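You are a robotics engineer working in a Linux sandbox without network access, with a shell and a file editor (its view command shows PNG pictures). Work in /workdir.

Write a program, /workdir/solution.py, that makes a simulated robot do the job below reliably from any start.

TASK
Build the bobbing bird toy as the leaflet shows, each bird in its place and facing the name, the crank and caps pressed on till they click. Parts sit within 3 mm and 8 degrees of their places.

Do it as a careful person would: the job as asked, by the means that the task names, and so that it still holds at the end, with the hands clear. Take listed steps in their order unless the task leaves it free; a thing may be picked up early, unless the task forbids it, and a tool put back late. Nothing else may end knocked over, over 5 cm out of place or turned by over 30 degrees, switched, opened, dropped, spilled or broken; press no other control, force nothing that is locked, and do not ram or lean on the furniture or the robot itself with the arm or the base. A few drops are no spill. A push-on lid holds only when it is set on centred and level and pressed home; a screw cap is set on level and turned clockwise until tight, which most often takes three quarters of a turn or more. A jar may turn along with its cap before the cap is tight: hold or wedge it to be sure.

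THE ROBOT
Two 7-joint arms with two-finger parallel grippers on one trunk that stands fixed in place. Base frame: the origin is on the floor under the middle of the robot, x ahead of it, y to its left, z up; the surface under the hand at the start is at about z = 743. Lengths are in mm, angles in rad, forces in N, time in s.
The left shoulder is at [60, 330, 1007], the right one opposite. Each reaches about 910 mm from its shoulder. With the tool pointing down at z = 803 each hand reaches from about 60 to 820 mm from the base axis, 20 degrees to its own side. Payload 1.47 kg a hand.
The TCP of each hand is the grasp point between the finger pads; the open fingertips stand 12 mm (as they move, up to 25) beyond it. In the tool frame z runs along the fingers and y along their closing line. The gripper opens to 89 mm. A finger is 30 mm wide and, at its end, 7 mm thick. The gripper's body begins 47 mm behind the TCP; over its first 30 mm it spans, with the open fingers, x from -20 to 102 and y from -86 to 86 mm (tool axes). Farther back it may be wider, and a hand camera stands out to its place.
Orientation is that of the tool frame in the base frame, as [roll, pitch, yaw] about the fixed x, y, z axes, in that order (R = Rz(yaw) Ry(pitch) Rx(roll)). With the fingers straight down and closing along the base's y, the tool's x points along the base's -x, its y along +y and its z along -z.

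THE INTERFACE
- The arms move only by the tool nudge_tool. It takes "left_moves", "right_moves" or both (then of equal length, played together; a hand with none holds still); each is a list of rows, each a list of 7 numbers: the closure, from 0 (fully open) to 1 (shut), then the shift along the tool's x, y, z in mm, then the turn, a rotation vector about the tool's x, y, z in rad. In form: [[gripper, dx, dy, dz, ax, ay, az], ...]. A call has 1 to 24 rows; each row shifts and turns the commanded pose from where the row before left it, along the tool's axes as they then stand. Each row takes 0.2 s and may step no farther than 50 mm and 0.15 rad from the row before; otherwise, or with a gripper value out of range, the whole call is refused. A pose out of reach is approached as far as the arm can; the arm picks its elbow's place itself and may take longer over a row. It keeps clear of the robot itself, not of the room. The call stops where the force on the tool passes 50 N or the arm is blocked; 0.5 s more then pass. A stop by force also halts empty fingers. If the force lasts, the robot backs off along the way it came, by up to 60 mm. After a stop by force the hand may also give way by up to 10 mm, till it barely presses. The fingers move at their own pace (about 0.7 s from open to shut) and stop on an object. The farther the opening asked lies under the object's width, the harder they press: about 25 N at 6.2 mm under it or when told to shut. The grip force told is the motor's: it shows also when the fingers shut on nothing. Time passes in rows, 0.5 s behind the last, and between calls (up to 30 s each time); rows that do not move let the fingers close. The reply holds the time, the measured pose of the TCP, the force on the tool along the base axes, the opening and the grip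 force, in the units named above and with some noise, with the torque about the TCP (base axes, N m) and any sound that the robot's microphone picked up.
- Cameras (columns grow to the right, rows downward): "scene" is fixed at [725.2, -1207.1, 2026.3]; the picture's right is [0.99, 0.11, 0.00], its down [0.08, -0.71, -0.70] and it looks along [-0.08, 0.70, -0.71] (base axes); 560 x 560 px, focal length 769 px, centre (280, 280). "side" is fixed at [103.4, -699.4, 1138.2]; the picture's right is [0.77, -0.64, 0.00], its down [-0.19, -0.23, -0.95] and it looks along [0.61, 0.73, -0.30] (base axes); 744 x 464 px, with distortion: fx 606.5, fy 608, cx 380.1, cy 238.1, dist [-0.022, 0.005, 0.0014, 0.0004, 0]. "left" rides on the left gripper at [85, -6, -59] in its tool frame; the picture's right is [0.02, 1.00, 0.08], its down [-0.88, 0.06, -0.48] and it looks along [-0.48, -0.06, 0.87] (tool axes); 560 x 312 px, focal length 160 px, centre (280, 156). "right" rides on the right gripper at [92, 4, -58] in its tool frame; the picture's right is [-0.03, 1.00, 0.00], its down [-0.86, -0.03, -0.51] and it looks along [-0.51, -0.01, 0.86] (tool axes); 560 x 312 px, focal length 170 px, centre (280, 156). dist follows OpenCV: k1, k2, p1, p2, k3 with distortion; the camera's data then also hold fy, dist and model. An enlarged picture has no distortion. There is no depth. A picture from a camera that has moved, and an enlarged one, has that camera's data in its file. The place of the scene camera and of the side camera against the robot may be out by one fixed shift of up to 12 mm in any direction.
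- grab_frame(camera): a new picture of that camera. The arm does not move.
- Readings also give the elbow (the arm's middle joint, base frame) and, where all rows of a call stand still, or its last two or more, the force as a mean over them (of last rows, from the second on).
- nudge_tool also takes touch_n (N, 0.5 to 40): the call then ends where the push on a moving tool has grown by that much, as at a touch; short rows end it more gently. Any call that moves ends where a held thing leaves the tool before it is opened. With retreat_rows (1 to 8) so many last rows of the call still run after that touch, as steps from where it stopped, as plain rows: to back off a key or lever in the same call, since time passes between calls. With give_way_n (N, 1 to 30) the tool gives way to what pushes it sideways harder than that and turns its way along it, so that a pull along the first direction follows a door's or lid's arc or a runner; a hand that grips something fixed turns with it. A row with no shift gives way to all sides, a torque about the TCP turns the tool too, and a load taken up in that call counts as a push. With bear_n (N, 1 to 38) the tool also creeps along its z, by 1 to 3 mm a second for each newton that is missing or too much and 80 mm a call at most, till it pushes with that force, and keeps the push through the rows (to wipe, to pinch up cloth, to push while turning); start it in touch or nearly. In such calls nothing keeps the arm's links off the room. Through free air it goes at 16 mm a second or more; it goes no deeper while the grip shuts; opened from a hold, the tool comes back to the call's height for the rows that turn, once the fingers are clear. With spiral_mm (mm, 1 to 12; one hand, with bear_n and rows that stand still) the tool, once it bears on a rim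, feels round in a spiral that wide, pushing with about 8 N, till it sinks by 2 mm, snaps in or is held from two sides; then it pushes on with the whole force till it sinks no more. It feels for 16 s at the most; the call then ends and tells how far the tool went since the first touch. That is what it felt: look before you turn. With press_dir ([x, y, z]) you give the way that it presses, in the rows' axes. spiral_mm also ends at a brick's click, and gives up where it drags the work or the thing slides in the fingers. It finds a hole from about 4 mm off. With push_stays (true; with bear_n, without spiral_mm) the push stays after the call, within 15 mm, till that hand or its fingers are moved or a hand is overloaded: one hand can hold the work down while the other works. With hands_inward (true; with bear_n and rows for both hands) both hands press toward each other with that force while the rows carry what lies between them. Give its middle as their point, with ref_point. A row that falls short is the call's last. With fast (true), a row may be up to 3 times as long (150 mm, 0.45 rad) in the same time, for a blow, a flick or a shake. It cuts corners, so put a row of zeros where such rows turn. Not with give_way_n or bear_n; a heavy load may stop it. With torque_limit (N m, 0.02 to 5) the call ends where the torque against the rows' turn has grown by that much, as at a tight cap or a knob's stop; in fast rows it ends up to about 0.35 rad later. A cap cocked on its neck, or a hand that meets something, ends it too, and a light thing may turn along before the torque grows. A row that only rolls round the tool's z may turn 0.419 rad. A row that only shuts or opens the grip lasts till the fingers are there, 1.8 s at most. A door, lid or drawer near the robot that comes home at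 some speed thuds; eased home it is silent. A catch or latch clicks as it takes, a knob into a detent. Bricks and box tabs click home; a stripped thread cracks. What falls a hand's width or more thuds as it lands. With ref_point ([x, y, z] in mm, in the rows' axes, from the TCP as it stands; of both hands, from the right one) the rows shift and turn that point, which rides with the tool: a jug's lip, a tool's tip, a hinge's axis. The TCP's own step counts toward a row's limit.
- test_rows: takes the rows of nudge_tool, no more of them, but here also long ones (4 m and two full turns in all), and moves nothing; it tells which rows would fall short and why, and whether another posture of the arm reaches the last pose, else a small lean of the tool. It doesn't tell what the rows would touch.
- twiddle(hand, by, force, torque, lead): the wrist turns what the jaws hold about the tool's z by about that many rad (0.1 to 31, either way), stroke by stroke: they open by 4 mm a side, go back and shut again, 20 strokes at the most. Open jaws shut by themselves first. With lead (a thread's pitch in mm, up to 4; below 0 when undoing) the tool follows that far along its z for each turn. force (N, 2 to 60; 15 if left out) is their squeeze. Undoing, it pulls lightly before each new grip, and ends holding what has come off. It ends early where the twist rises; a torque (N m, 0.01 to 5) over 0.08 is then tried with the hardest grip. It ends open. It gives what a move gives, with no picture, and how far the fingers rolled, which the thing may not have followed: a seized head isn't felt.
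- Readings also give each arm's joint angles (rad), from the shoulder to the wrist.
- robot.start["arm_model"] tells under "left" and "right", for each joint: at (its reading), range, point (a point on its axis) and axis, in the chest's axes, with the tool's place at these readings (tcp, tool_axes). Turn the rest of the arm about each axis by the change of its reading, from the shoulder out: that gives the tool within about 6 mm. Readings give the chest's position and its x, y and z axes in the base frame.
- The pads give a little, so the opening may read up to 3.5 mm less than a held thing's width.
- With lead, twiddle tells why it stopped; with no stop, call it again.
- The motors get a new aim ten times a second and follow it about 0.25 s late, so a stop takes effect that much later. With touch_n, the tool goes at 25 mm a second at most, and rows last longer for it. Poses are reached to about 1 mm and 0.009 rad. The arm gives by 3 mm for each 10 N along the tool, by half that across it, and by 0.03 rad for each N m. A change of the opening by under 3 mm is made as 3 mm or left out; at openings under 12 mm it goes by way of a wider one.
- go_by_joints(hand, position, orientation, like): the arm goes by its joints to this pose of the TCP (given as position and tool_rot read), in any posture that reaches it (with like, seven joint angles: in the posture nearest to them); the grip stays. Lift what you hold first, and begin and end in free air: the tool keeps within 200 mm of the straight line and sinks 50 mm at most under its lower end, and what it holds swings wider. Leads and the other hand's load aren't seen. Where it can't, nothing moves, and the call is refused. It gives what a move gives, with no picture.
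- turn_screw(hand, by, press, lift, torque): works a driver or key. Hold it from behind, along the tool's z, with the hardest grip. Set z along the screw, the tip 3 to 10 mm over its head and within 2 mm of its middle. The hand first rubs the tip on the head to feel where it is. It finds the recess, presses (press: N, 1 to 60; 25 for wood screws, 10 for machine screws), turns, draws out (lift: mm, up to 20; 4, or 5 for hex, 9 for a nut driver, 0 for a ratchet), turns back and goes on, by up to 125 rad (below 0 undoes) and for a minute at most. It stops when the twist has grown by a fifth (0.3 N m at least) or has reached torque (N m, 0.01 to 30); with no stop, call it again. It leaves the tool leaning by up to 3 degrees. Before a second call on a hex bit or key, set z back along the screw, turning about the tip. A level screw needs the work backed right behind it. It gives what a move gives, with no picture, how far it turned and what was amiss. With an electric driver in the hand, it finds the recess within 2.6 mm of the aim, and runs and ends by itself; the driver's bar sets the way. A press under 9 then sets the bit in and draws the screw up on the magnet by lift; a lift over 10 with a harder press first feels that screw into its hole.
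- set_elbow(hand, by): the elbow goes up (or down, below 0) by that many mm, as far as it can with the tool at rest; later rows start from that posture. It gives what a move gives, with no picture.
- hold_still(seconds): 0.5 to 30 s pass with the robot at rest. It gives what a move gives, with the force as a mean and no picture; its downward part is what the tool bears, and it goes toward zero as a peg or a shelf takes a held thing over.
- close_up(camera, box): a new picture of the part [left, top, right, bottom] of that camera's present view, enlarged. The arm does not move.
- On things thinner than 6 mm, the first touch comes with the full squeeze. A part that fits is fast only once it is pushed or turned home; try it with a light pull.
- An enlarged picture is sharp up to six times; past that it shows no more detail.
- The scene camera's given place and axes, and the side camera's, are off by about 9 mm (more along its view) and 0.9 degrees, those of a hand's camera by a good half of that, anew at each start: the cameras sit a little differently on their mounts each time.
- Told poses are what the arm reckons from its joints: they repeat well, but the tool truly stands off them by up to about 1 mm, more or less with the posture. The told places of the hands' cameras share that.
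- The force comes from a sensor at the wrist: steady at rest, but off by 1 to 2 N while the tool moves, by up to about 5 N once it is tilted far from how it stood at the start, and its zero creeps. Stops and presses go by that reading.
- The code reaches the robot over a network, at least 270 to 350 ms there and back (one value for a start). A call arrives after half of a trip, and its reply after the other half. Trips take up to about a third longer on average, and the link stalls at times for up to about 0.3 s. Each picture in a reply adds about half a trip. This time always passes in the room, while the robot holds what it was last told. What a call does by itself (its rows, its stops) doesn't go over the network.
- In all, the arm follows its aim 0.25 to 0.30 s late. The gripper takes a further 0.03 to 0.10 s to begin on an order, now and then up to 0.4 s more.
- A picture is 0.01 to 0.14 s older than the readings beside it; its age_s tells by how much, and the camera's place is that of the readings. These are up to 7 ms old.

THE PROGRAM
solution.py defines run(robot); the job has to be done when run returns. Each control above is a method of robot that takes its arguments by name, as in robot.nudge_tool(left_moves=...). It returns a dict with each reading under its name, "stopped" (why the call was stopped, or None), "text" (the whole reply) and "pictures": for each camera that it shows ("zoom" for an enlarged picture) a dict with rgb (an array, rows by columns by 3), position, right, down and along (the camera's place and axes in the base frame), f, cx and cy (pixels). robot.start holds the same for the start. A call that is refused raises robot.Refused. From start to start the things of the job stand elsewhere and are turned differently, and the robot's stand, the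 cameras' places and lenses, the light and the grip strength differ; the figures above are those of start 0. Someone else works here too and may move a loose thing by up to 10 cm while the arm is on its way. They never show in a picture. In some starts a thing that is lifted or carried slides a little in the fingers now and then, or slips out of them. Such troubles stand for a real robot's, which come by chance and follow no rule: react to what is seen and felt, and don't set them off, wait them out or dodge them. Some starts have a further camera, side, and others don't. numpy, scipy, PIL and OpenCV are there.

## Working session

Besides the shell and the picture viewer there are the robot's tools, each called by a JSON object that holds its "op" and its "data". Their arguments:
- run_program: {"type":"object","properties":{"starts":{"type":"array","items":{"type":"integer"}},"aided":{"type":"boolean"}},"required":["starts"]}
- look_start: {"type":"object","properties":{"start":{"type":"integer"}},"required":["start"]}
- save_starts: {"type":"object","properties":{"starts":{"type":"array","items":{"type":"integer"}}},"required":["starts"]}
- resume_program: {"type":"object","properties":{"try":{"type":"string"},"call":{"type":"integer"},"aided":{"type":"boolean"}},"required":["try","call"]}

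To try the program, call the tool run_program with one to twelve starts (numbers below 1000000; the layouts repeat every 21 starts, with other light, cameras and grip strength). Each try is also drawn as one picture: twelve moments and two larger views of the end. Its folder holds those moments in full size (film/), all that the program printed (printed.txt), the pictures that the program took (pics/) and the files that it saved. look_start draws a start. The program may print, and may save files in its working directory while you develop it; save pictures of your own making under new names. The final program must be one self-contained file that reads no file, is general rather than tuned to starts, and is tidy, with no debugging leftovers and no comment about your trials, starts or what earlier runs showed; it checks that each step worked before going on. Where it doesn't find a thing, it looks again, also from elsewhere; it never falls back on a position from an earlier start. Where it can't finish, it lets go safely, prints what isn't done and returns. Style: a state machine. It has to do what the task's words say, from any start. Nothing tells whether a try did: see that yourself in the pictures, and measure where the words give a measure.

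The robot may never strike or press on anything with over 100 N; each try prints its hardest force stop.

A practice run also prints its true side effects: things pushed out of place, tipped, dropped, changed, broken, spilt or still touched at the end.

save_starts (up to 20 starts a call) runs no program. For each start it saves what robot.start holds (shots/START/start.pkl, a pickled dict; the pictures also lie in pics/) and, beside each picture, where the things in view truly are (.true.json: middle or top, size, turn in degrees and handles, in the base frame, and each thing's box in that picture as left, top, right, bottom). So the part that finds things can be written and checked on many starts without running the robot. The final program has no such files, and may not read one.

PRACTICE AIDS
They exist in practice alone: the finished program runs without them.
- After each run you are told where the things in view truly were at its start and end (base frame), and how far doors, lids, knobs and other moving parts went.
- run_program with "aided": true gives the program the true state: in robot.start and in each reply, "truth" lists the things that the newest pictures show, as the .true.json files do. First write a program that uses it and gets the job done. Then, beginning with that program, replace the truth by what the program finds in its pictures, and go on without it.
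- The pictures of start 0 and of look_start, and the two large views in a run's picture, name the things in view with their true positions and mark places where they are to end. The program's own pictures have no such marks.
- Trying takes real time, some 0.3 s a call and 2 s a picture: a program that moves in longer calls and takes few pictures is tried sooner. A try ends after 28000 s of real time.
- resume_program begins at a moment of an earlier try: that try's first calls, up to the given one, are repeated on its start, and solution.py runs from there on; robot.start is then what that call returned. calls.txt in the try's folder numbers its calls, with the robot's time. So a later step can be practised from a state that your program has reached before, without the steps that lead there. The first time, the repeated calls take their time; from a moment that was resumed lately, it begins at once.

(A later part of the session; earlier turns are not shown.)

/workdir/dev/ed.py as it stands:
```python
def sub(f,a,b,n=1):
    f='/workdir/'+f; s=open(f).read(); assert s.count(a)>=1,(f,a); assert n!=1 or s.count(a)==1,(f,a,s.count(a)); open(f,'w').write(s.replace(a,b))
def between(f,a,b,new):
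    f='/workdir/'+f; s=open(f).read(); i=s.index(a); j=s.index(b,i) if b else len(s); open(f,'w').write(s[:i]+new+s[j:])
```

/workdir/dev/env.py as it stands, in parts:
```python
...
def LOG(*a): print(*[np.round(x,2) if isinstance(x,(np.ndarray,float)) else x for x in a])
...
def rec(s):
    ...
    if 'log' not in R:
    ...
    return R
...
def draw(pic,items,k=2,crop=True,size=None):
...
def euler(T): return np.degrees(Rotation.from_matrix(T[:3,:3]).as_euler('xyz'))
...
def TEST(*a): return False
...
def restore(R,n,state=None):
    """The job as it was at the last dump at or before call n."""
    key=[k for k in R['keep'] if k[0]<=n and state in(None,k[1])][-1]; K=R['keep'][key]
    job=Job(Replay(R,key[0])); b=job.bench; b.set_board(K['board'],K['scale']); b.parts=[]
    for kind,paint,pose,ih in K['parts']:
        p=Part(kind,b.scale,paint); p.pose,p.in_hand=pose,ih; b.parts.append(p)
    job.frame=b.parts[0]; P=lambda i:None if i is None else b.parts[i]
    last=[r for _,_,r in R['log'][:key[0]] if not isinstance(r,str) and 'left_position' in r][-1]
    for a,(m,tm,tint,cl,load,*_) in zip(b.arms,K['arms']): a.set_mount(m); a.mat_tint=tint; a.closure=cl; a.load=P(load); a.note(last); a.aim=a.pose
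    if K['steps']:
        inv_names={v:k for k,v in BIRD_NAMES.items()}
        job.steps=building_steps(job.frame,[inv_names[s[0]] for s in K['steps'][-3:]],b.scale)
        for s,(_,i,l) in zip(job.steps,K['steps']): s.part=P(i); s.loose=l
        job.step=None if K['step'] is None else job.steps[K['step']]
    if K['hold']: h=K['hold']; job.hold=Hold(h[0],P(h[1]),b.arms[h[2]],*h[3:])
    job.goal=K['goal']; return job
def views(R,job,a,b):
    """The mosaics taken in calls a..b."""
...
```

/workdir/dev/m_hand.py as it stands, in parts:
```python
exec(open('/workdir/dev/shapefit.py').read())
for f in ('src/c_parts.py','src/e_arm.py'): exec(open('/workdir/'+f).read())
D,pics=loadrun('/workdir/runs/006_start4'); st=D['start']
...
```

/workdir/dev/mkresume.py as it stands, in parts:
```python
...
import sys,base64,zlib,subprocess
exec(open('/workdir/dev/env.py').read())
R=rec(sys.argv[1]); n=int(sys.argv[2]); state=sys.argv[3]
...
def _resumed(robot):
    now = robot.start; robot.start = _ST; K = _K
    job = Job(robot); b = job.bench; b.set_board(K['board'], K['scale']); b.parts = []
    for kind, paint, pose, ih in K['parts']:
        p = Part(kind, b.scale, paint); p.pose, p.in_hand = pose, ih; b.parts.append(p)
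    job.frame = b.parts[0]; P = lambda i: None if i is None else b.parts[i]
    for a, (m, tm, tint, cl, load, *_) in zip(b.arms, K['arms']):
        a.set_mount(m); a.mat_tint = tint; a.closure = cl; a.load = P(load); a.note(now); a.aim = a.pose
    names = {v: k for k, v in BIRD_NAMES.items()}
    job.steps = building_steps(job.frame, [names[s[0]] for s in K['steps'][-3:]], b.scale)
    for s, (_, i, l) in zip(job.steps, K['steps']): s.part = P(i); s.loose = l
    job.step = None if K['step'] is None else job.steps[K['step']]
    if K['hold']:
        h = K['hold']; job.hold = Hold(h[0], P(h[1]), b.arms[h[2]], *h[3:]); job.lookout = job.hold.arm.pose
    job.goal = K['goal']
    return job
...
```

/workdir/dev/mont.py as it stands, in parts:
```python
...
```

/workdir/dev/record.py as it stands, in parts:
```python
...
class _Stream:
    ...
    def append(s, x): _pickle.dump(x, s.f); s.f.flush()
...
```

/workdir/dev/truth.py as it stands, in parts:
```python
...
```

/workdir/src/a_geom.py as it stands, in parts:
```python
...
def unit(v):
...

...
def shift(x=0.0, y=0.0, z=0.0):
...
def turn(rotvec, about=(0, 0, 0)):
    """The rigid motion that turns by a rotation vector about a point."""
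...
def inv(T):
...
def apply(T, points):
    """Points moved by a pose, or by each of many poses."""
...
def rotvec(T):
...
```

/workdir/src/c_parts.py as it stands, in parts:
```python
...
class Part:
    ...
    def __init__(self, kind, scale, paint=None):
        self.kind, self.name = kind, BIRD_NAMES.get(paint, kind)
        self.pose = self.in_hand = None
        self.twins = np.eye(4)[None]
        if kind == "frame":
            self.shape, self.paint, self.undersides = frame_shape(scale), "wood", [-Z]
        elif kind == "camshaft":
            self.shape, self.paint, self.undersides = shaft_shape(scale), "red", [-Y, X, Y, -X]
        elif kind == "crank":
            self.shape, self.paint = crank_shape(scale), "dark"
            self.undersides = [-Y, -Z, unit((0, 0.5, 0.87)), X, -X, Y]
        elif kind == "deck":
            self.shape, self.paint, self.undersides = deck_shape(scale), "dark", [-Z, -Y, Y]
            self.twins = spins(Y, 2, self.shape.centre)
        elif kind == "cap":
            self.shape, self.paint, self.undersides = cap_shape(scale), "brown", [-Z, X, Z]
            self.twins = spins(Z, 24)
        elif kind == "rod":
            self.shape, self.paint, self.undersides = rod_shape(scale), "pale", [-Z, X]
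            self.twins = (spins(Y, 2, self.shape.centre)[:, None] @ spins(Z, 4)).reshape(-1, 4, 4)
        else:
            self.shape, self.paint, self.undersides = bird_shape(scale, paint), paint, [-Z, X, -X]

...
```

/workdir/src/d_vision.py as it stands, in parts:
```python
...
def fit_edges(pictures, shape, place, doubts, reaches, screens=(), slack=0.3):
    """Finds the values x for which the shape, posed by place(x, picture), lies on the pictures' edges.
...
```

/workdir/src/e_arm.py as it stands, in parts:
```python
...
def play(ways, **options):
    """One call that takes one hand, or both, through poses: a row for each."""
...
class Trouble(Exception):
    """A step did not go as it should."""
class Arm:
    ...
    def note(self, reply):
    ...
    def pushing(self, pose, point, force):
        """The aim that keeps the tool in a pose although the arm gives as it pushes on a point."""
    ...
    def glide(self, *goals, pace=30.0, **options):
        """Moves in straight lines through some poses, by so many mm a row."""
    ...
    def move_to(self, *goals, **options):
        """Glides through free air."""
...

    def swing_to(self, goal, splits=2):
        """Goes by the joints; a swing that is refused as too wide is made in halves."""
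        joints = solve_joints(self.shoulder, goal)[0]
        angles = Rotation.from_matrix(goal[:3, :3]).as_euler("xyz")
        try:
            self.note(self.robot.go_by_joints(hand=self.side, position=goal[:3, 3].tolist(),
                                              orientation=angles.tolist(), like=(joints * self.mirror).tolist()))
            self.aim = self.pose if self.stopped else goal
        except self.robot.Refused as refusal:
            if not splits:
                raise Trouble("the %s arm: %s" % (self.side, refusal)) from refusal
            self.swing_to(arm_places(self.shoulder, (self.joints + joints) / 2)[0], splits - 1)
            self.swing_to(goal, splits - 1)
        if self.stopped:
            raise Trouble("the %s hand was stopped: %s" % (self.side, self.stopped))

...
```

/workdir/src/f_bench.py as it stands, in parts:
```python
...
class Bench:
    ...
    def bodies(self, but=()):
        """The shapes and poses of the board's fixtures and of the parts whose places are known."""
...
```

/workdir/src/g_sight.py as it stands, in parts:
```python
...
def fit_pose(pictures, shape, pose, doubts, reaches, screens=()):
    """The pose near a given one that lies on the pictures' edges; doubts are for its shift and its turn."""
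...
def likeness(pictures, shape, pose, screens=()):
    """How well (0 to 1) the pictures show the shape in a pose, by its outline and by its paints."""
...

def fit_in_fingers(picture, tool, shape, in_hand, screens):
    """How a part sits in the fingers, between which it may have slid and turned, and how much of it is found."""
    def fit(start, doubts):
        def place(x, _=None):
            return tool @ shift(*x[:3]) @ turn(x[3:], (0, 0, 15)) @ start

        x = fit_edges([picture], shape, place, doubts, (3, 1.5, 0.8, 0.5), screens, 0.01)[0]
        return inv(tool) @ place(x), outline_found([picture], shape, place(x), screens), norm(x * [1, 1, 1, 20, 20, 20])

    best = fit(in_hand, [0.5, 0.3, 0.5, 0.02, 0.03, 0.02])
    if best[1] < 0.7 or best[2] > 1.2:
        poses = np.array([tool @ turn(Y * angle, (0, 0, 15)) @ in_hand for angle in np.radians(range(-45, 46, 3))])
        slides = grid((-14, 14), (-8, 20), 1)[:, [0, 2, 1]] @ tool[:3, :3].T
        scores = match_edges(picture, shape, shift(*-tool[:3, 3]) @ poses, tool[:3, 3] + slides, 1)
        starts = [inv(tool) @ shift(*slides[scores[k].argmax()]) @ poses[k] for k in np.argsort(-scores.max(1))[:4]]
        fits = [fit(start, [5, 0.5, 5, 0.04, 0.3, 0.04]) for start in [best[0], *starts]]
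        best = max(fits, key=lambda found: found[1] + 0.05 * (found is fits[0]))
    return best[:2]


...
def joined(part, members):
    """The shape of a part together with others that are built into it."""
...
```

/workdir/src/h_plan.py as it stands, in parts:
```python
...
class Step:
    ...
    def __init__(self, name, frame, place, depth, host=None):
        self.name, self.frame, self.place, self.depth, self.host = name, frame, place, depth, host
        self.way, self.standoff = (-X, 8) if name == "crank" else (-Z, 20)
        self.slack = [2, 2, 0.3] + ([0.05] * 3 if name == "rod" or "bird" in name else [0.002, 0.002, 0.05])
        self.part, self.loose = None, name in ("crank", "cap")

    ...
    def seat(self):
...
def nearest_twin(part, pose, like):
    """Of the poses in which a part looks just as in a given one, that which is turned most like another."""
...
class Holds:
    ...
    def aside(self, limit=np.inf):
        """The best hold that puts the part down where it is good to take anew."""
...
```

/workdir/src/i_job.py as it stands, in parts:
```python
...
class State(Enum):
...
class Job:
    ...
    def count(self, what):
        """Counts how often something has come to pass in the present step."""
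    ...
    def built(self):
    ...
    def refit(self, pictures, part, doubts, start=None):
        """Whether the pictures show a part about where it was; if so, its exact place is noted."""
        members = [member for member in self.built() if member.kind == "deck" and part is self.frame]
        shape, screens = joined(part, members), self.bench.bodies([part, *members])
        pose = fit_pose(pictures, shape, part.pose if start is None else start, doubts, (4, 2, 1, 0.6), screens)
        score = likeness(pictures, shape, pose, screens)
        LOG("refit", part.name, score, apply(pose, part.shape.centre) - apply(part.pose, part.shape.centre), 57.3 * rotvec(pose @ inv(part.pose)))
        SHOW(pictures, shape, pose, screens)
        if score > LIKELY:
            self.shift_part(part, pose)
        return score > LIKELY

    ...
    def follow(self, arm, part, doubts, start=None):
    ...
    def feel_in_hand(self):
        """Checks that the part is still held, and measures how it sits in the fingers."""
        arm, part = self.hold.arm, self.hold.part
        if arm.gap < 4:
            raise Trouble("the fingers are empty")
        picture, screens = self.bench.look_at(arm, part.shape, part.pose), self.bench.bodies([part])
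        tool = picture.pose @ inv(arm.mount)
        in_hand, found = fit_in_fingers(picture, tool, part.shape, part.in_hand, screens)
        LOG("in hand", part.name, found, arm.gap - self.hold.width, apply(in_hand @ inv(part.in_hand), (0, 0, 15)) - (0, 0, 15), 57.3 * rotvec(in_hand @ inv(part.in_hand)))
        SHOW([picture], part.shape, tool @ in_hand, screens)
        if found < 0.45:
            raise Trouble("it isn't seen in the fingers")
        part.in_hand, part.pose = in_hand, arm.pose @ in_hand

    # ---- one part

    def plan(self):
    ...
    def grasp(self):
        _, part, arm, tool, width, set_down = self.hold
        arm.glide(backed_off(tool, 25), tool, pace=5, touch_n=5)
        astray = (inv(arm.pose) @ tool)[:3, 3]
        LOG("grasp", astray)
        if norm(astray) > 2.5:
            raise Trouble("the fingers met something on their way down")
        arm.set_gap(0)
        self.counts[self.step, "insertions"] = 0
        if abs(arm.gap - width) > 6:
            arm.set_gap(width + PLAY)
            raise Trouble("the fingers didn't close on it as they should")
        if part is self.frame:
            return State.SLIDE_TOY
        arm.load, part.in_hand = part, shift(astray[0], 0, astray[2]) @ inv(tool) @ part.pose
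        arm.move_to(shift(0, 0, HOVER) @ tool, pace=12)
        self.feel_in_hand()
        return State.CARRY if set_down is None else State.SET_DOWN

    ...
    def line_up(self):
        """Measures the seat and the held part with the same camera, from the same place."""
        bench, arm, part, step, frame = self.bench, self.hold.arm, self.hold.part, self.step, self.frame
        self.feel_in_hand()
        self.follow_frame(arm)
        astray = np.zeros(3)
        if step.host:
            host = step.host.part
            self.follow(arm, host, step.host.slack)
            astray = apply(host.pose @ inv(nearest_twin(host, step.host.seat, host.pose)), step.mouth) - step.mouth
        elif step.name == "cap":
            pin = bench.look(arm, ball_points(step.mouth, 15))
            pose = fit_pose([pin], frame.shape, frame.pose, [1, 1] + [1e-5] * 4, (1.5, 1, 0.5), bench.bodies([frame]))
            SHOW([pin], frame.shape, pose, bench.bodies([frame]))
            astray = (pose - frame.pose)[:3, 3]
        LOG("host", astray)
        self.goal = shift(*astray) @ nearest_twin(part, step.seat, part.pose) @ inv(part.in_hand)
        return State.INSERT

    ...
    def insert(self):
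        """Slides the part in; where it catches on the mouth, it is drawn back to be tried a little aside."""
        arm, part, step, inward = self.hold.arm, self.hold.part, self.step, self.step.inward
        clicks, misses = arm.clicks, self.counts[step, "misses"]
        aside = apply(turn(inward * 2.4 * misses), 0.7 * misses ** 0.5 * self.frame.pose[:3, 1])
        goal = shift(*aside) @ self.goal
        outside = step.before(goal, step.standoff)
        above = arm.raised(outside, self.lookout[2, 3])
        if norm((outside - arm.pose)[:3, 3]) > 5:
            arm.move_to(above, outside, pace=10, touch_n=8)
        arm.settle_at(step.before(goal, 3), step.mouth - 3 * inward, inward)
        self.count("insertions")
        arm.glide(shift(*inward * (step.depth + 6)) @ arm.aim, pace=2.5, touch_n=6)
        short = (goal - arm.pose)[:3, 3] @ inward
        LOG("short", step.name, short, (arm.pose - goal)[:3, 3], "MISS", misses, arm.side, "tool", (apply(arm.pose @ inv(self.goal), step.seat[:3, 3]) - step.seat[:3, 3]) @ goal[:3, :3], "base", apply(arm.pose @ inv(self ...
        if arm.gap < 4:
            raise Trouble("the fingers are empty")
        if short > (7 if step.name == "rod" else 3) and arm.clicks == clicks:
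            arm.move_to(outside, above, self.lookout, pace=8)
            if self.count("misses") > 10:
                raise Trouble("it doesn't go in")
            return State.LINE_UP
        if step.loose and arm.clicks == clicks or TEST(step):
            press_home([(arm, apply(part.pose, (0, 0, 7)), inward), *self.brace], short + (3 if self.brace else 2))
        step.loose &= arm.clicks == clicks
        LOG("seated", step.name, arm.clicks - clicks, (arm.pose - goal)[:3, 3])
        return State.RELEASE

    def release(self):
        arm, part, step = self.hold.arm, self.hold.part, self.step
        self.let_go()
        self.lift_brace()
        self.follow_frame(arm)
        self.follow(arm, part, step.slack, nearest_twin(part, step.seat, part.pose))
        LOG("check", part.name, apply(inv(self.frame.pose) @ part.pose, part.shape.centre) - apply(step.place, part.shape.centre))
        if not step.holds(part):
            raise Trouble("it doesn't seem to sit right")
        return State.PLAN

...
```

View /tmp/x/m.jpg

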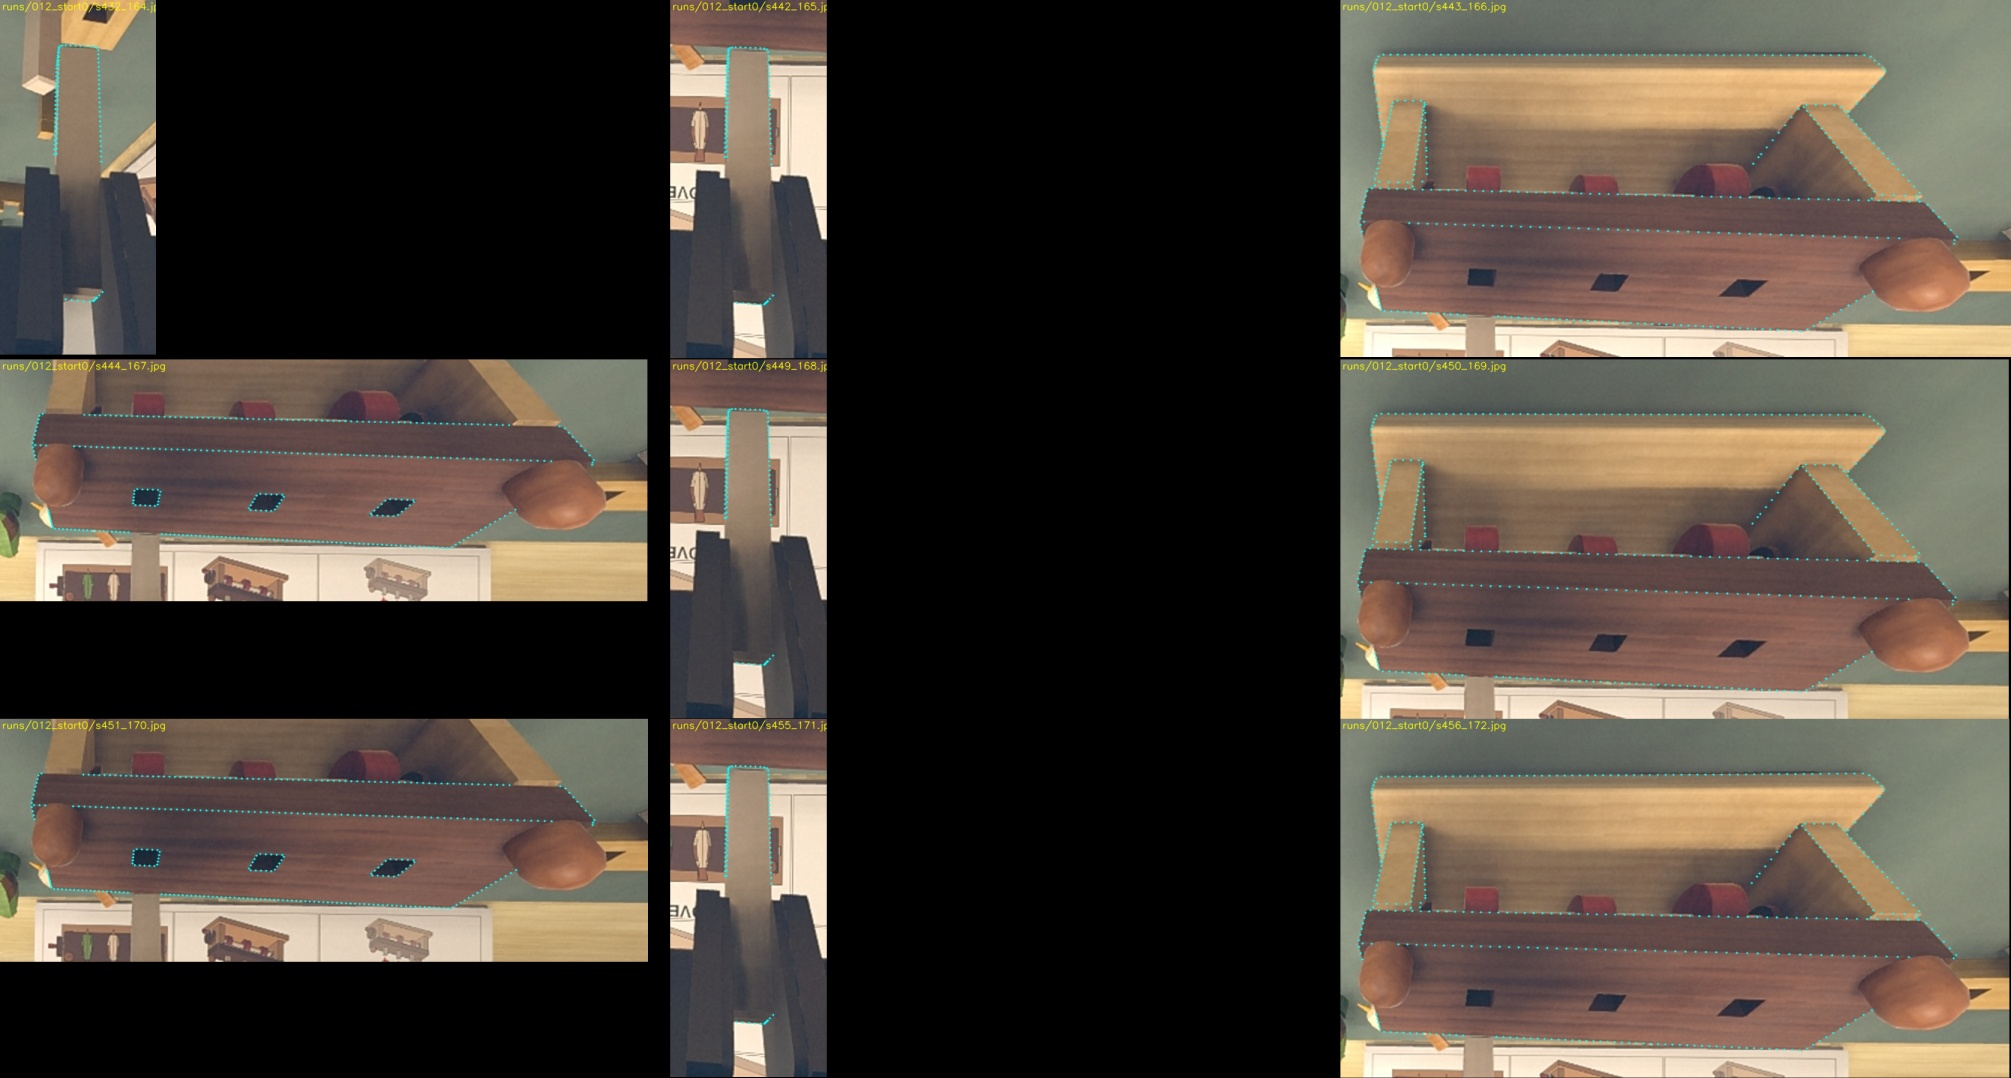

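```bash
cd /workdir && python - <<'E'
exec(open('/workdir/dev/ed.py').read())
sub('src/e_arm.py','''    def swing_to(self, goal, splits=2):''','''    def rock(self, pose, point, way, radius, twist):
        """Bears lightly on a point and circles and twists round it, so that a part caught on a rim slips in."""
        bearing, across = self.pushing(pose, point, 4 * way), radius * unit(np.cross(way, X + Y + Z))
        shares = np.minimum(4 * np.sin(np.linspace(0, np.pi, 17)) ** 2, 1)
        play({self: [shift(*apply(turn(way * (0.8 * row + 2 * radius)), share * across))
                     @ turn(way * twist * share * np.sin(row * np.pi / 8), point) @ bearing
                     for row, share in enumerate(shares)]})

    def swing_to(self, goal, splits=2):''')
between('src/i_job.py','''        self.count("insertions")
''','''        if step.loose and arm.clicks == clicks or TEST''','''        self.count("insertions")
        short = self.work_in(goal)
        if short > step.play and arm.clicks == clicks:
            arm.move_to(outside, above, self.lookout, pace=8)
            if self.count("misses") > 3:
                raise Trouble("it doesn't go in")
            return State.LINE_UP
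''')
sub('src/i_job.py','''    def release(self):''','''    def work_in(self, goal):
        """Pushes the part gently on, and rocks it ever wider where it catches. Tells how far short it stays."""
        arm, step, inward = self.hold.arm, self.step, self.step.inward
        clicks, home = arm.clicks, shift(*inward * ((goal - arm.aim)[:3, 3] @ inward)) @ arm.aim
        for radius in (1.5, 2.5, 3.5, 4.5, 0):
            arm.glide(shift(*3 * inward) @ home, pace=2.5, touch_n=5)
            short = (goal - arm.pose)[:3, 3] @ inward
            LOG("short", step.name, short, (arm.pose - goal)[:3, 3], "MISS", self.counts[step, "misses"], radius, arm.side, "F", arm.force)
            if arm.gap < 4:
                raise Trouble("the fingers are empty")
            if short < step.play or arm.clicks > clicks or not radius:
                return short
            point, twist = step.seat[:3, 3] - short * inward, radius / max(self.hold.part.shape.radius, 35)
            arm.rock(shift(*-short * inward) @ home, point, inward, radius, twist)

    def release(self):''')
sub('src/i_job.py','0.7 * misses ** 0.5','1.2 * misses ** 0.5')
sub('src/i_job.py','''"""Slides the part in; where it catches on the mouth, it is drawn back to be tried a little aside."""''','''"""Slides the part in; where it won't go, it is drawn back to be measured anew and tried a little aside."""''')
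sub('src/h_plan.py','''        self.part, self.loose = None''','''        self.play = 7 if name == "rod" else 3  # how far short of its place a part is in all the same
        self.part, self.loose = None''')
# anchored priors
sub('src/i_job.py','''            self.follow(arm, host, step.host.slack)
            astray = apply(host.pose @ inv(nearest_twin(host, step.host.seat, host.pose)), step.mouth) - step.mouth''','''            seat = nearest_twin(host, step.host.seat, host.pose)
            self.follow(arm, host, step.host.slack, seat)
            astray = apply(host.pose @ inv(seat), step.mouth) - step.mouth''')
sub('src/i_job.py','''        pose = fit_pose(pictures, shape, part.pose if start is None else start, doubts, (4, 2, 1, 0.6), screens)
        score = likeness(pictures, shape, pose, screens)
''','''        score, pose = best_fit(pictures, shape, part.pose if start is None else start, doubts, screens)
''')
sub('src/g_sight.py','''def fit_in_fingers(''','''def best_fit(pictures, shape, start, doubts, screens):
    """The likeness and pose of a shape that lies near a given pose; a poor fit is sought again from farther off."""
    best = (-1, start)
    for reaches in ((4, 2, 1, 0.6), (9, 6, 4, 2, 1, 0.6), (15, 12, 9, 6, 4, 2, 1, 0.6)):
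        if best[0] < 0.85:
            pose = fit_pose(pictures, shape, start, doubts, reaches, screens)
            best = max(best, (likeness(pictures, shape, pose, screens) - (reaches[0] - 4) / 200, pose), key=lambda fit: fit[0])
    return best


def fit_in_fingers(''')
sub('src/i_job.py','''        in_hand, found = fit_in_fingers(picture, tool, part.shape, part.in_hand, screens)''','''        in_hand, found, slid = fit_in_fingers(picture, tool, part.shape, part.taken, screens)''')
sub('src/i_job.py','''        part.in_hand, part.pose = in_hand, arm.pose @ in_hand
''','''        part.in_hand, part.pose = in_hand, arm.pose @ in_hand
        if slid:
            part.taken = in_hand
''')
sub('src/i_job.py','apply(in_hand @ inv(part.in_hand), (0, 0, 15)) - (0, 0, 15), 57.3 * rotvec(in_hand @ inv(part.in_hand)))','apply(in_hand @ inv(part.taken), (0, 0, 15)) - (0, 0, 15), 57.3 * rotvec(in_hand @ inv(part.taken)), "SLID" * int(slid))')
sub('src/i_job.py','''        arm.load, part.in_hand = part, shift(astray[0], 0, astray[2]) @ inv(tool) @ part.pose
''','''        arm.load = part
        part.in_hand = part.taken = shift(astray[0], 0, astray[2]) @ inv(tool) @ part.pose
''')
sub('src/c_parts.py','self.pose = self.in_hand = None','self.pose = self.in_hand = self.taken = None  # in the room; in the tool, as seen and as first gripped')
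sub('src/g_sight.py','''    if best[1] < 0.7 or best[2] > 1.2:
''','''    slid = best[1] < 0.7 or best[2] > 1.2
    if slid:
''')
sub('src/g_sight.py','    return best[:2]\n','    return *best[:2], slid\n')
sub('src/g_sight.py','''"""How a part sits in the fingers, between which it may have slid and turned, and how much of it is found."""''','''"""How a part sits in the fingers, how much of it is found, and whether it has slid or turned between them."""''')
sub('dev/env.py','p.pose,p.in_hand=pose,ih;','p.pose,p.in_hand,p.taken=pose,ih,ih;')
sub('dev/mkresume.py','p.pose, p.in_hand = pose, ih;','p.pose, p.in_hand, p.taken = pose, ih, ih;')
E
python - <<'E'
exec(open('/workdir/dev/env.py').read())
R0=rec('012_start26'); job=restore(R0,139,'LINE_UP'); R=rec('013_start26')
V=views(R,job,5,113); fr=job.frame; deck=[p for p in job.built() if p.kind=='deck']
shape=joined(fr,deck); scr=job.bench.bodies([fr,*deck,job.hold.part])
for v in V[-9::2]:
    t=time.time(); s,p=best_fit([v],shape,fr.pose,[10,10,1,.002,.002,.1],scr); print(v.n,round(s,2),(p-fr.pose)[:3,3],euler(p@inv(fr.pose)),time.time()-t)
E
grep -h "in hand" runs/012_start26/log.txt runs/012_start12/log.txt runs/011_start31/log.txt | sed 's/  */ /g' | awk '{printf "%s | ", $0} NR%2==0{print ""}' | head -50
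```

```text
86 0.88 [3.62 4.87 0.22] [0.27 0.14 1.76] 0.06232786178588867
88 0.88 [3.64 4.89 0.29] [0.27 0.15 1.77] 0.06086325645446777
99 0.55 [10.42 -2.55  0.6 ] [0.04 0.21 7.67] 0.10761094093322754
101 0.56 [10.49 -2.63  0.46] [0.04 0.2  7.66] 0.10602927207946777
113 0.82 [21.09 -1.96  0.52] [ 0.17  0.05 16.77] 0.1037299633026123
[66] in hand camshaft 0.9 0.37 [ 0.05 0.01 -0.21] [-0.39 0.04 -0.07] | [70] in hand camshaft 0.85 0.37 [0.01 0.02 0.04] [-0.37 -0.05 -0.12] | 
[88] in hand crank 0.94 -0.18 [ 0.24 0.06 -0.04] [-0.72 0.06 0.03] | [95] in hand crank 0.94 -0.18 [-0.07 -0.02 0. ] [ 0.32 0.17 -0.17] | 
[119] in hand deck 0.9 0.54 [-0.47 0.12 0.75] [-1.32 0.15 -0.1 ] | [121] in hand deck 0.91 0.54 [-0.01 -0.05 0.12] [-0.06 -0.07 -0.01] | 
[138] in hand cap 0.99 0.36 [ 0.45 -0.17 -0.07] [0.35 0.31 0.06] | [140] in hand cap 0.98 0.36 [ 0.12 -0.07 -0.11] [ 0.02 -0.09 0.11] | 
[146] in hand cap 0.98 0.36 [ 0.18 0.01 -0.25] [-0.12 -0. 0.11] | [153] in hand cap 1.0 0.36 [ 0.19 -0.01 -0.44] [-0.12 0.69 0.08] | 
[159] in hand cap 0.99 0.36 [ 0.08 -0.05 -0.08] [0.35 0.02 0.11] | [166] in hand cap 1.0 0.36 [ 0.03 -0.01 -0.19] [0.1 0.48 0.1 ] | 
[187] in hand cap 0.98 0.36 [0.48 0.02 0.42] [0.01 1.43 0.02] | [189] in hand cap 0.98 0.36 [ 0.17 -0.05 -0.04] [-0.03 -0.46 0.09] | 
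[210] in hand rod 0.97 0.09 [-0.07 -0.08 -0.28] [ 0.33 0.03 -0.11] | [214] in hand rod 0.99 0.09 [ 0.07 -0.05 -0.11] [-0.17 0.08 -0.12] | 
[231] in hand rod 0.94 0.09 [ 0.26 -0.1 0.2 ] [-0.21 0.18 0.26] | [235] in hand rod 0.97 0.09 [ 0.11 -0.05 -0.04] [ 0.02 -0.01 0.1 ] | 
[253] in hand rod 0.96 0.09 [ 0.18 -0.09 0.1 ] [-0.16 0.15 -0.06] | [255] in hand rod 0.96 0.09 [ 0.08 -0.05 -0.1 ] [-0.03 -0.04 0.11] | 
[262] in hand rod 1.0 0.09 [ 0.1 -0.03 -0.05] [ 0.09 -0.08 0.2 ] | [280] in hand red bird 0.88 -0.54 [-1.29 0.11 1.57] [-0.13 -0. -0.08] | 
[282] in hand red bird 0.86 -0.54 [ 0.03 -0.03 -0.03] [-0.12 -0.04 0.12] | [299] in hand white bird 0.85 -0.54 [0.12 0.01 1.08] [-0.38 -0.86 0.36] | 
[302] in hand white bird 0.84 -0.54 [-0.43 0.18 0.34] [ 0.25 -0.17 0.55] | [319] in hand green bird 0.83 -0.54 [-1.42 0.25 2.41] [-0.15 -1.86 0.38] | 
[321] in hand green bird 0.84 -0.54 [ 0.05 -0.08 0.01] [-0.12 -0.02 0.04] | [328] in hand green bird 0.86 -0.54 [ 0.03 0.18 -0.09] [ 0.46 -0.01 -0.6 ] | 
[336] in hand green bird 0.86 -0.54 [ 0.01 -0.03 0.03] [-0.01 0.08 0.03] | [346] in hand green bird 0.86 -0.54 [ 0.02 0.02 -0.03] [-0.09 -0.05 0.03] | 
[355] in hand green bird 0.85 -0.54 [ 0.02 -0.01 -0. ] [-0.05 0.01 -0.01] | [363] in hand green bird 0.87 -0.54 [-0.01 0. -0. ] [-0.04 -0.01 0.02] | 
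[64] in hand camshaft 0.84 0.58 [ 0.17 -0.42 -0.34] [ 0.16 -0.02 0.12] | [68] in hand camshaft 0.83 0.58 [ 0.01 -0.01 -0.01] [0.2 0.12 0.04] | 
[81] in hand camshaft 0.85 0.18 [-0.52 -0.17 -0.52] [-0.27 0.21 0.14] | [85] in hand camshaft 0.84 0.18 [ 0.09 0.07 -0.16] [-0.13 0.03 0.05] | 
[91] in hand camshaft 0.88 0.18 [ 0. 0. -0.08] [-0.11 -1.08 -0.13] | [112] in hand camshaft 0.87 0.18 [ 0.59 -0.03 0.16] [-0.19 -0.19 -0.1 ] | 
[120] in hand camshaft 0.87 0.18 [ 0.05 0.03 -0.2 ] [-0.09 0.11 0.03] | [170] in hand camshaft 0.8 0.18 [ 0.41 -0.38 -0.97] [-0.2 0.41 -0.05] | 
[174] in hand camshaft 0.8 0.18 [ 0.08 -0.06 -0.07] [-0.03 0.06 0.04] | [187] in hand rod 0.92 -0.18 [ 0.26 -0.09 0.19] [0.03 0.11 0.23] | 
[189] in hand rod 0.99 -0.18 [ 0.05 -0.02 -0.05] [-0.1 -0.03 -0.12] | [202] in hand crank 1.0 -0.49 [ 0.25 -0.44 -0.08] [-0.13 0.41 -0.04] | 
[204] in hand crank 0.99 -0.49 [-0.05 -0.04 0.06] [-0.05 0.12 0.11] | [217] in hand crank 0.97 0.01 [ 0.06 -0.18 0.7 ] [-0.02 0.12 0.25] | 
[226] in hand crank 0.97 0.01 [-0.06 -0.02 0.08] [-0.07 0.17 0.17] | [252] in hand deck 0.94 0.59 [-0.32 -0.38 -0.99] [ 0.12 -0.14 -0.19] | 
[254] in hand deck 0.91 0.59 [-0.01 -0.02 -0.05] [-0.26 0.03 0.04] | [271] in hand cap 0.94 0.36 [ 2.63 -0.22 -1.87] [ 0.25 -0.14 0.3 ] | 
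[273] in hand cap 1.0 0.36 [ 0.18 0.08 -0.2 ] [ 0.25 -0.13 -0.05] | [286] in hand cap 1.0 0.36 [ 0.55 -0.45 -0.16] [ 0.29 1.27 -0.06] | 
[289] in hand cap 0.97 0.36 [ 0.15 -0.08 -0.15] [ 0.4 0.18 -0.02] | [297] in hand cap 0.96 0.36 [ 0.1 0.02 -0.13] [ 0.13 -0.13 -0.01] | 
[303] in hand cap 0.98 0.36 [ 0.12 0.02 -0.1 ] [ 0.18 -0.06 -0.01] | [309] in hand cap 0.98 0.36 [ 0.11 0.01 -0.23] [ 0.22 0.04 -0.01] | 
[315] in hand cap 0.95 0.36 [ 0.1 0.01 -0.09] [ 0.37 -0.08 -0.01] | [321] in hand cap 0.95 0.36 [ 0.11 0.02 -0.19] [ 0.29 -0.05 -0.01] | 
[61] in hand camshaft 0.82 0.4 [-0.31 -0.25 0.5 ] [-0.54 -0.46 -0.13] | [84] in hand camshaft 0.87 0.4 [-0.08 -0.24 -0.54] [-0.57 0. 0.12] | 
[89] in hand camshaft 0.88 0.4 [-0.03 -0.06 0.05] [-0.68 -0.04 0.03] | [104] in hand crank 0.96 -0.71 [-0.42 0.32 0.69] [-0.37 -0.21 -0.11] | 
[111] in hand crank 1.0 -0.71 [-0.28 0.03 0.27] [-0.03 0.5 -0.16] | [153] in hand deck 0.97 0.69 [-0.19 -0.17 -0.08] [ 0.21 -0.12 -0.23] | 
[156] in hand deck 0.93 0.69 [-0. -0.07 0.04] [-0.2 -0.02 0.05] | [173] in hand cap 1.0 -0.24 [ 0.28 -0.19 0.05] [ 0.28 -0.27 0.06] | 
[176] in hand cap 1.0 -0.24 [ 0.26 -0.08 -0.38] [-0.13 0.35 0.03] | [181] in hand cap 0.98 -0.24 [ 0.22 -0.05 -0.3 ] [-0.45 0.16 0.05] | 
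[201] in hand cap 0.91 0.36 [-0.11 -0.3 -0.22] [-0.03 0.89 0.25] | [204] in hand cap 1.0 -0.24 [-0.41 0.02 -1.05] [-0.33 -0.31 -0.13] | 
[222] in hand rod 0.96 0.06 [-0.08 -0.14 -0.11] [-0.09 0.12 0.07] | [228] in hand rod 0.92 0.06 [ 0.03 -0.12 0.01] [-0.08 0.01 0.02] | 
[234] in hand rod 0.95 0.06 [ 0.03 -0.02 -0.05] [ 0.18 -0.16 0.09] | [240] in hand rod 0.96 0.06 [ 0.04 0.01 -0.03] [ 0.15 -0.08 0.02] | 
[254] in hand rod 0.99 0.06 [-0.18 -0.17 -0.17] [ 0.33 -0.19 -0.08] | [258] in hand rod 0.94 0.06 [ 0.03 -0.02 -0.02] [-0.05 -0.07 -0.23] | 
[272] in hand rod 0.8 0.06 [-0.84 -0.77 -1.74] [-0.15 -0.52 -0.52] | [276] in hand rod 0.88 0.06 [ 0.39 -0.05 0.39] [-0.32 -0.06 0.28] | 
[293] in hand red bird 0.91 0.12 [-1.86 0.63 1.92] [1.58 1.35 0.17] | [305] in hand red bird 0.92 0.12 [ 0.16 0.06 -0.22] [ 0.31 -0.28 -0.35] | 
[319] in hand white bird 0.82 -0.53 [-0.47 0.46 0.68] [0.1 0.07 0.71] | [321] in hand white bird 0.82 -0.53 [-0.16 0.04 0.16] [-0.06 -0.09 0.07] | 
[334] in hand white bird 0.9 -0.53 [-0.46 -0.39 -0.29] [-0.07 -0.41 0.41] | [339] in hand white bird 0.87 -0.53 [-0.04 -0.01 0.05] [ 0.07 -0.06 0.06] | 
[354] in hand green bird 0.91 -0.53 [-0.4 -0.14 -0.67] [ 0.95 -0.91 0.57] | [356] in hand green bird 0.89 -0.53 [ 0.04 -0.08 -0.17] [ 0.36 -0.07 0.1 ] | 
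[368] in hand green bird 0.86 -0.53 [-1.2 -0.08 1.44] [ 0.24 -1.5 0.35] | [374] in hand green bird 0.88 -0.53 [-0.01 0.05 0.02] [ 0.24 0. -0.11] | 
```

```bash
cd /workdir && cat > /tmp/x/birdfit.py <<'E'
exec(open('/workdir/dev/env.py').read())
import sys
kind=sys.argv[1]
data=[]
for run in ('012_start26','012_start0','011_start28','011_start31','010_start4'):
    R=rec(run); keys=list(R['keep'])
    for i,k in enumerate(keys):
        if k[1]!='GRASP': continue
        K=R['keep'][k]
        if K['parts'][K['hold'][1]][0]!=kind: continue
        nxt=[q for q in keys[i:] if q[1]=='LINE_UP']
        if not nxt or nxt[0][0]>k[0]+20: continue
        job=restore(R,k[0],'GRASP'); _,part,arm,tool,w,_=job.hold
        arm.note(R['log'][k[0]][2]); astray=(inv(arm.pose)@tool)[:3,3]
        prior=shift(astray[0],0,astray[2])@inv(tool)@part.pose
        pics=[views(R,job,k[0]+1,k[0]+5)[0],views(R,job,nxt[0][0]+1,nxt[0][0]+1)[0]]
        data.append((run,part,prior,pics))
    del R
pickle.dump([(r,p.paint,p.shape.corners[:,2].max(),pr,pi) for r,p,pr,pi in data],open('/tmp/x/%s.pkl'%kind,'wb'))
ims=[]
for run,part,prior,pics in data:
    def place(x,p): return p.tool@shift(*x[:3])@turn(x[3:6],(0,0,15))@prior@shift(*part.shape.centre)@np.diag([1+x[6],1+x[7],1+x[8],1])@shift(*-part.shape.centre)
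    x,f=fit_edges(pics,part.shape,place,[.5,.3,.5,.02,.03,.02,.05,.05,.05],(3,1.5,.8,.5,.5),(),0.01)
    print(run,part.name,x[:3],57.3*x[3:6],100*x[6:],f)
    ims.append(draw(pics[1],[(part.shape,pics[1].tool@fit_in_fingers(pics[1],pics[1].tool,part.shape,prior,[])[0])],size=(480,480)))
for i,im in enumerate(ims): cv2.imwrite('/tmp/x/b%02d.png'%i,im)
E
rm -f /tmp/x/b??.png; python /tmp/x/birdfit.py bird; python dev/mont.py /tmp/x/m.jpg 4 1 $(ls /tmp/x/b??.png | head -12)
```

```text
012_start26 red bird [0.14 0.14 0.22] [-0.06  0.49 -0.17] [-3.46  1.   -1.75] [0.77 0.75]
012_start26 white bird [0.11 0.08 0.15] [-0.31  1.08  0.13] [-2.34  5.67 -4.88] [0.63 0.63]
012_start26 green bird [-0.    0.33  0.04] [-0.08  1.    0.2 ] [-3.5   6.53 -6.19] [0.69 0.69]
012_start0 red bird [0.68 0.48 0.84] [-0.44  2.9   0.59] [-1.38  2.43  1.84] [0.69 0.66]
012_start0 white bird [0.66 0.19 0.75] [ 0.97 -0.31  0.09] [ 0.09 -0.1   0.54] [0.76 0.74]
012_start0 green bird [-0.34  0.47 -0.46] [0.05 1.44 0.07] [-1.    5.43 -3.82] [0.62 0.65]
011_start28 red bird [ 0.19 -0.56  0.28] [-1.15 -0.69 -0.3 ] [-2.67 -0.57 -0.58] [0.76 0.96]
011_start28 red bird [-0.58 -0.63 -0.5 ] [-0.48 -0.48 -0.43] [-1.31  1.42 -6.43] [0.74 0.96]
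011_start28 red bird [-0.3  -0.42 -0.32] [0.01 0.09 0.04] [-0.09  0.93  0.43] [0.73 1.  ]
011_start28 white bird [ 0.43 -0.46  0.54] [-0.   -0.32  0.27] [-0.81 -1.42 -0.22] [0.71 1.  ]
011_start28 green bird [ 0.03 -0.71  0.06] [-0.52 -0.51  0.57] [ 0.41 -0.51  1.79] [0.79 0.83]
011_start28 green bird [-0.32 -0.48 -0.35] [-0.24  0.99 -0.46] [-2.3   5.99 -2.29] [0.72 1.  ]
011_start31 red bird [0.19 0.47 0.15] [ 1.53  1.42 -0.08] [-2.15  1.33 -2.69] [0.82 0.  ]
011_start31 white bird [-0.44 -0.42 -0.35] [ 0.08 -0.48  0.48] [-0.36 -0.03 -0.27] [0.8  0.86]
011_start31 green bird [-0.29 -0.25 -0.25] [ 0.24  0.73 -0.15] [-1.57  5.15 -5.36] [0.73 0.77]
010_start4 red bird [-0.29  0.15 -0.4 ] [0.3  0.   0.04] [-0.85 -0.79  0.49] [0.72 1.  ]
010_start4 white bird [-0.08  0.16 -0.17] [0.66 0.75 0.24] [-1.16  4.79 -3.53] [0.64 1.  ]
010_start4 green bird [ 0.02  0.09 -0.03] [0.42 1.1  0.45] [-0.95  5.51 -3.12] [0.68 1.  ]
```

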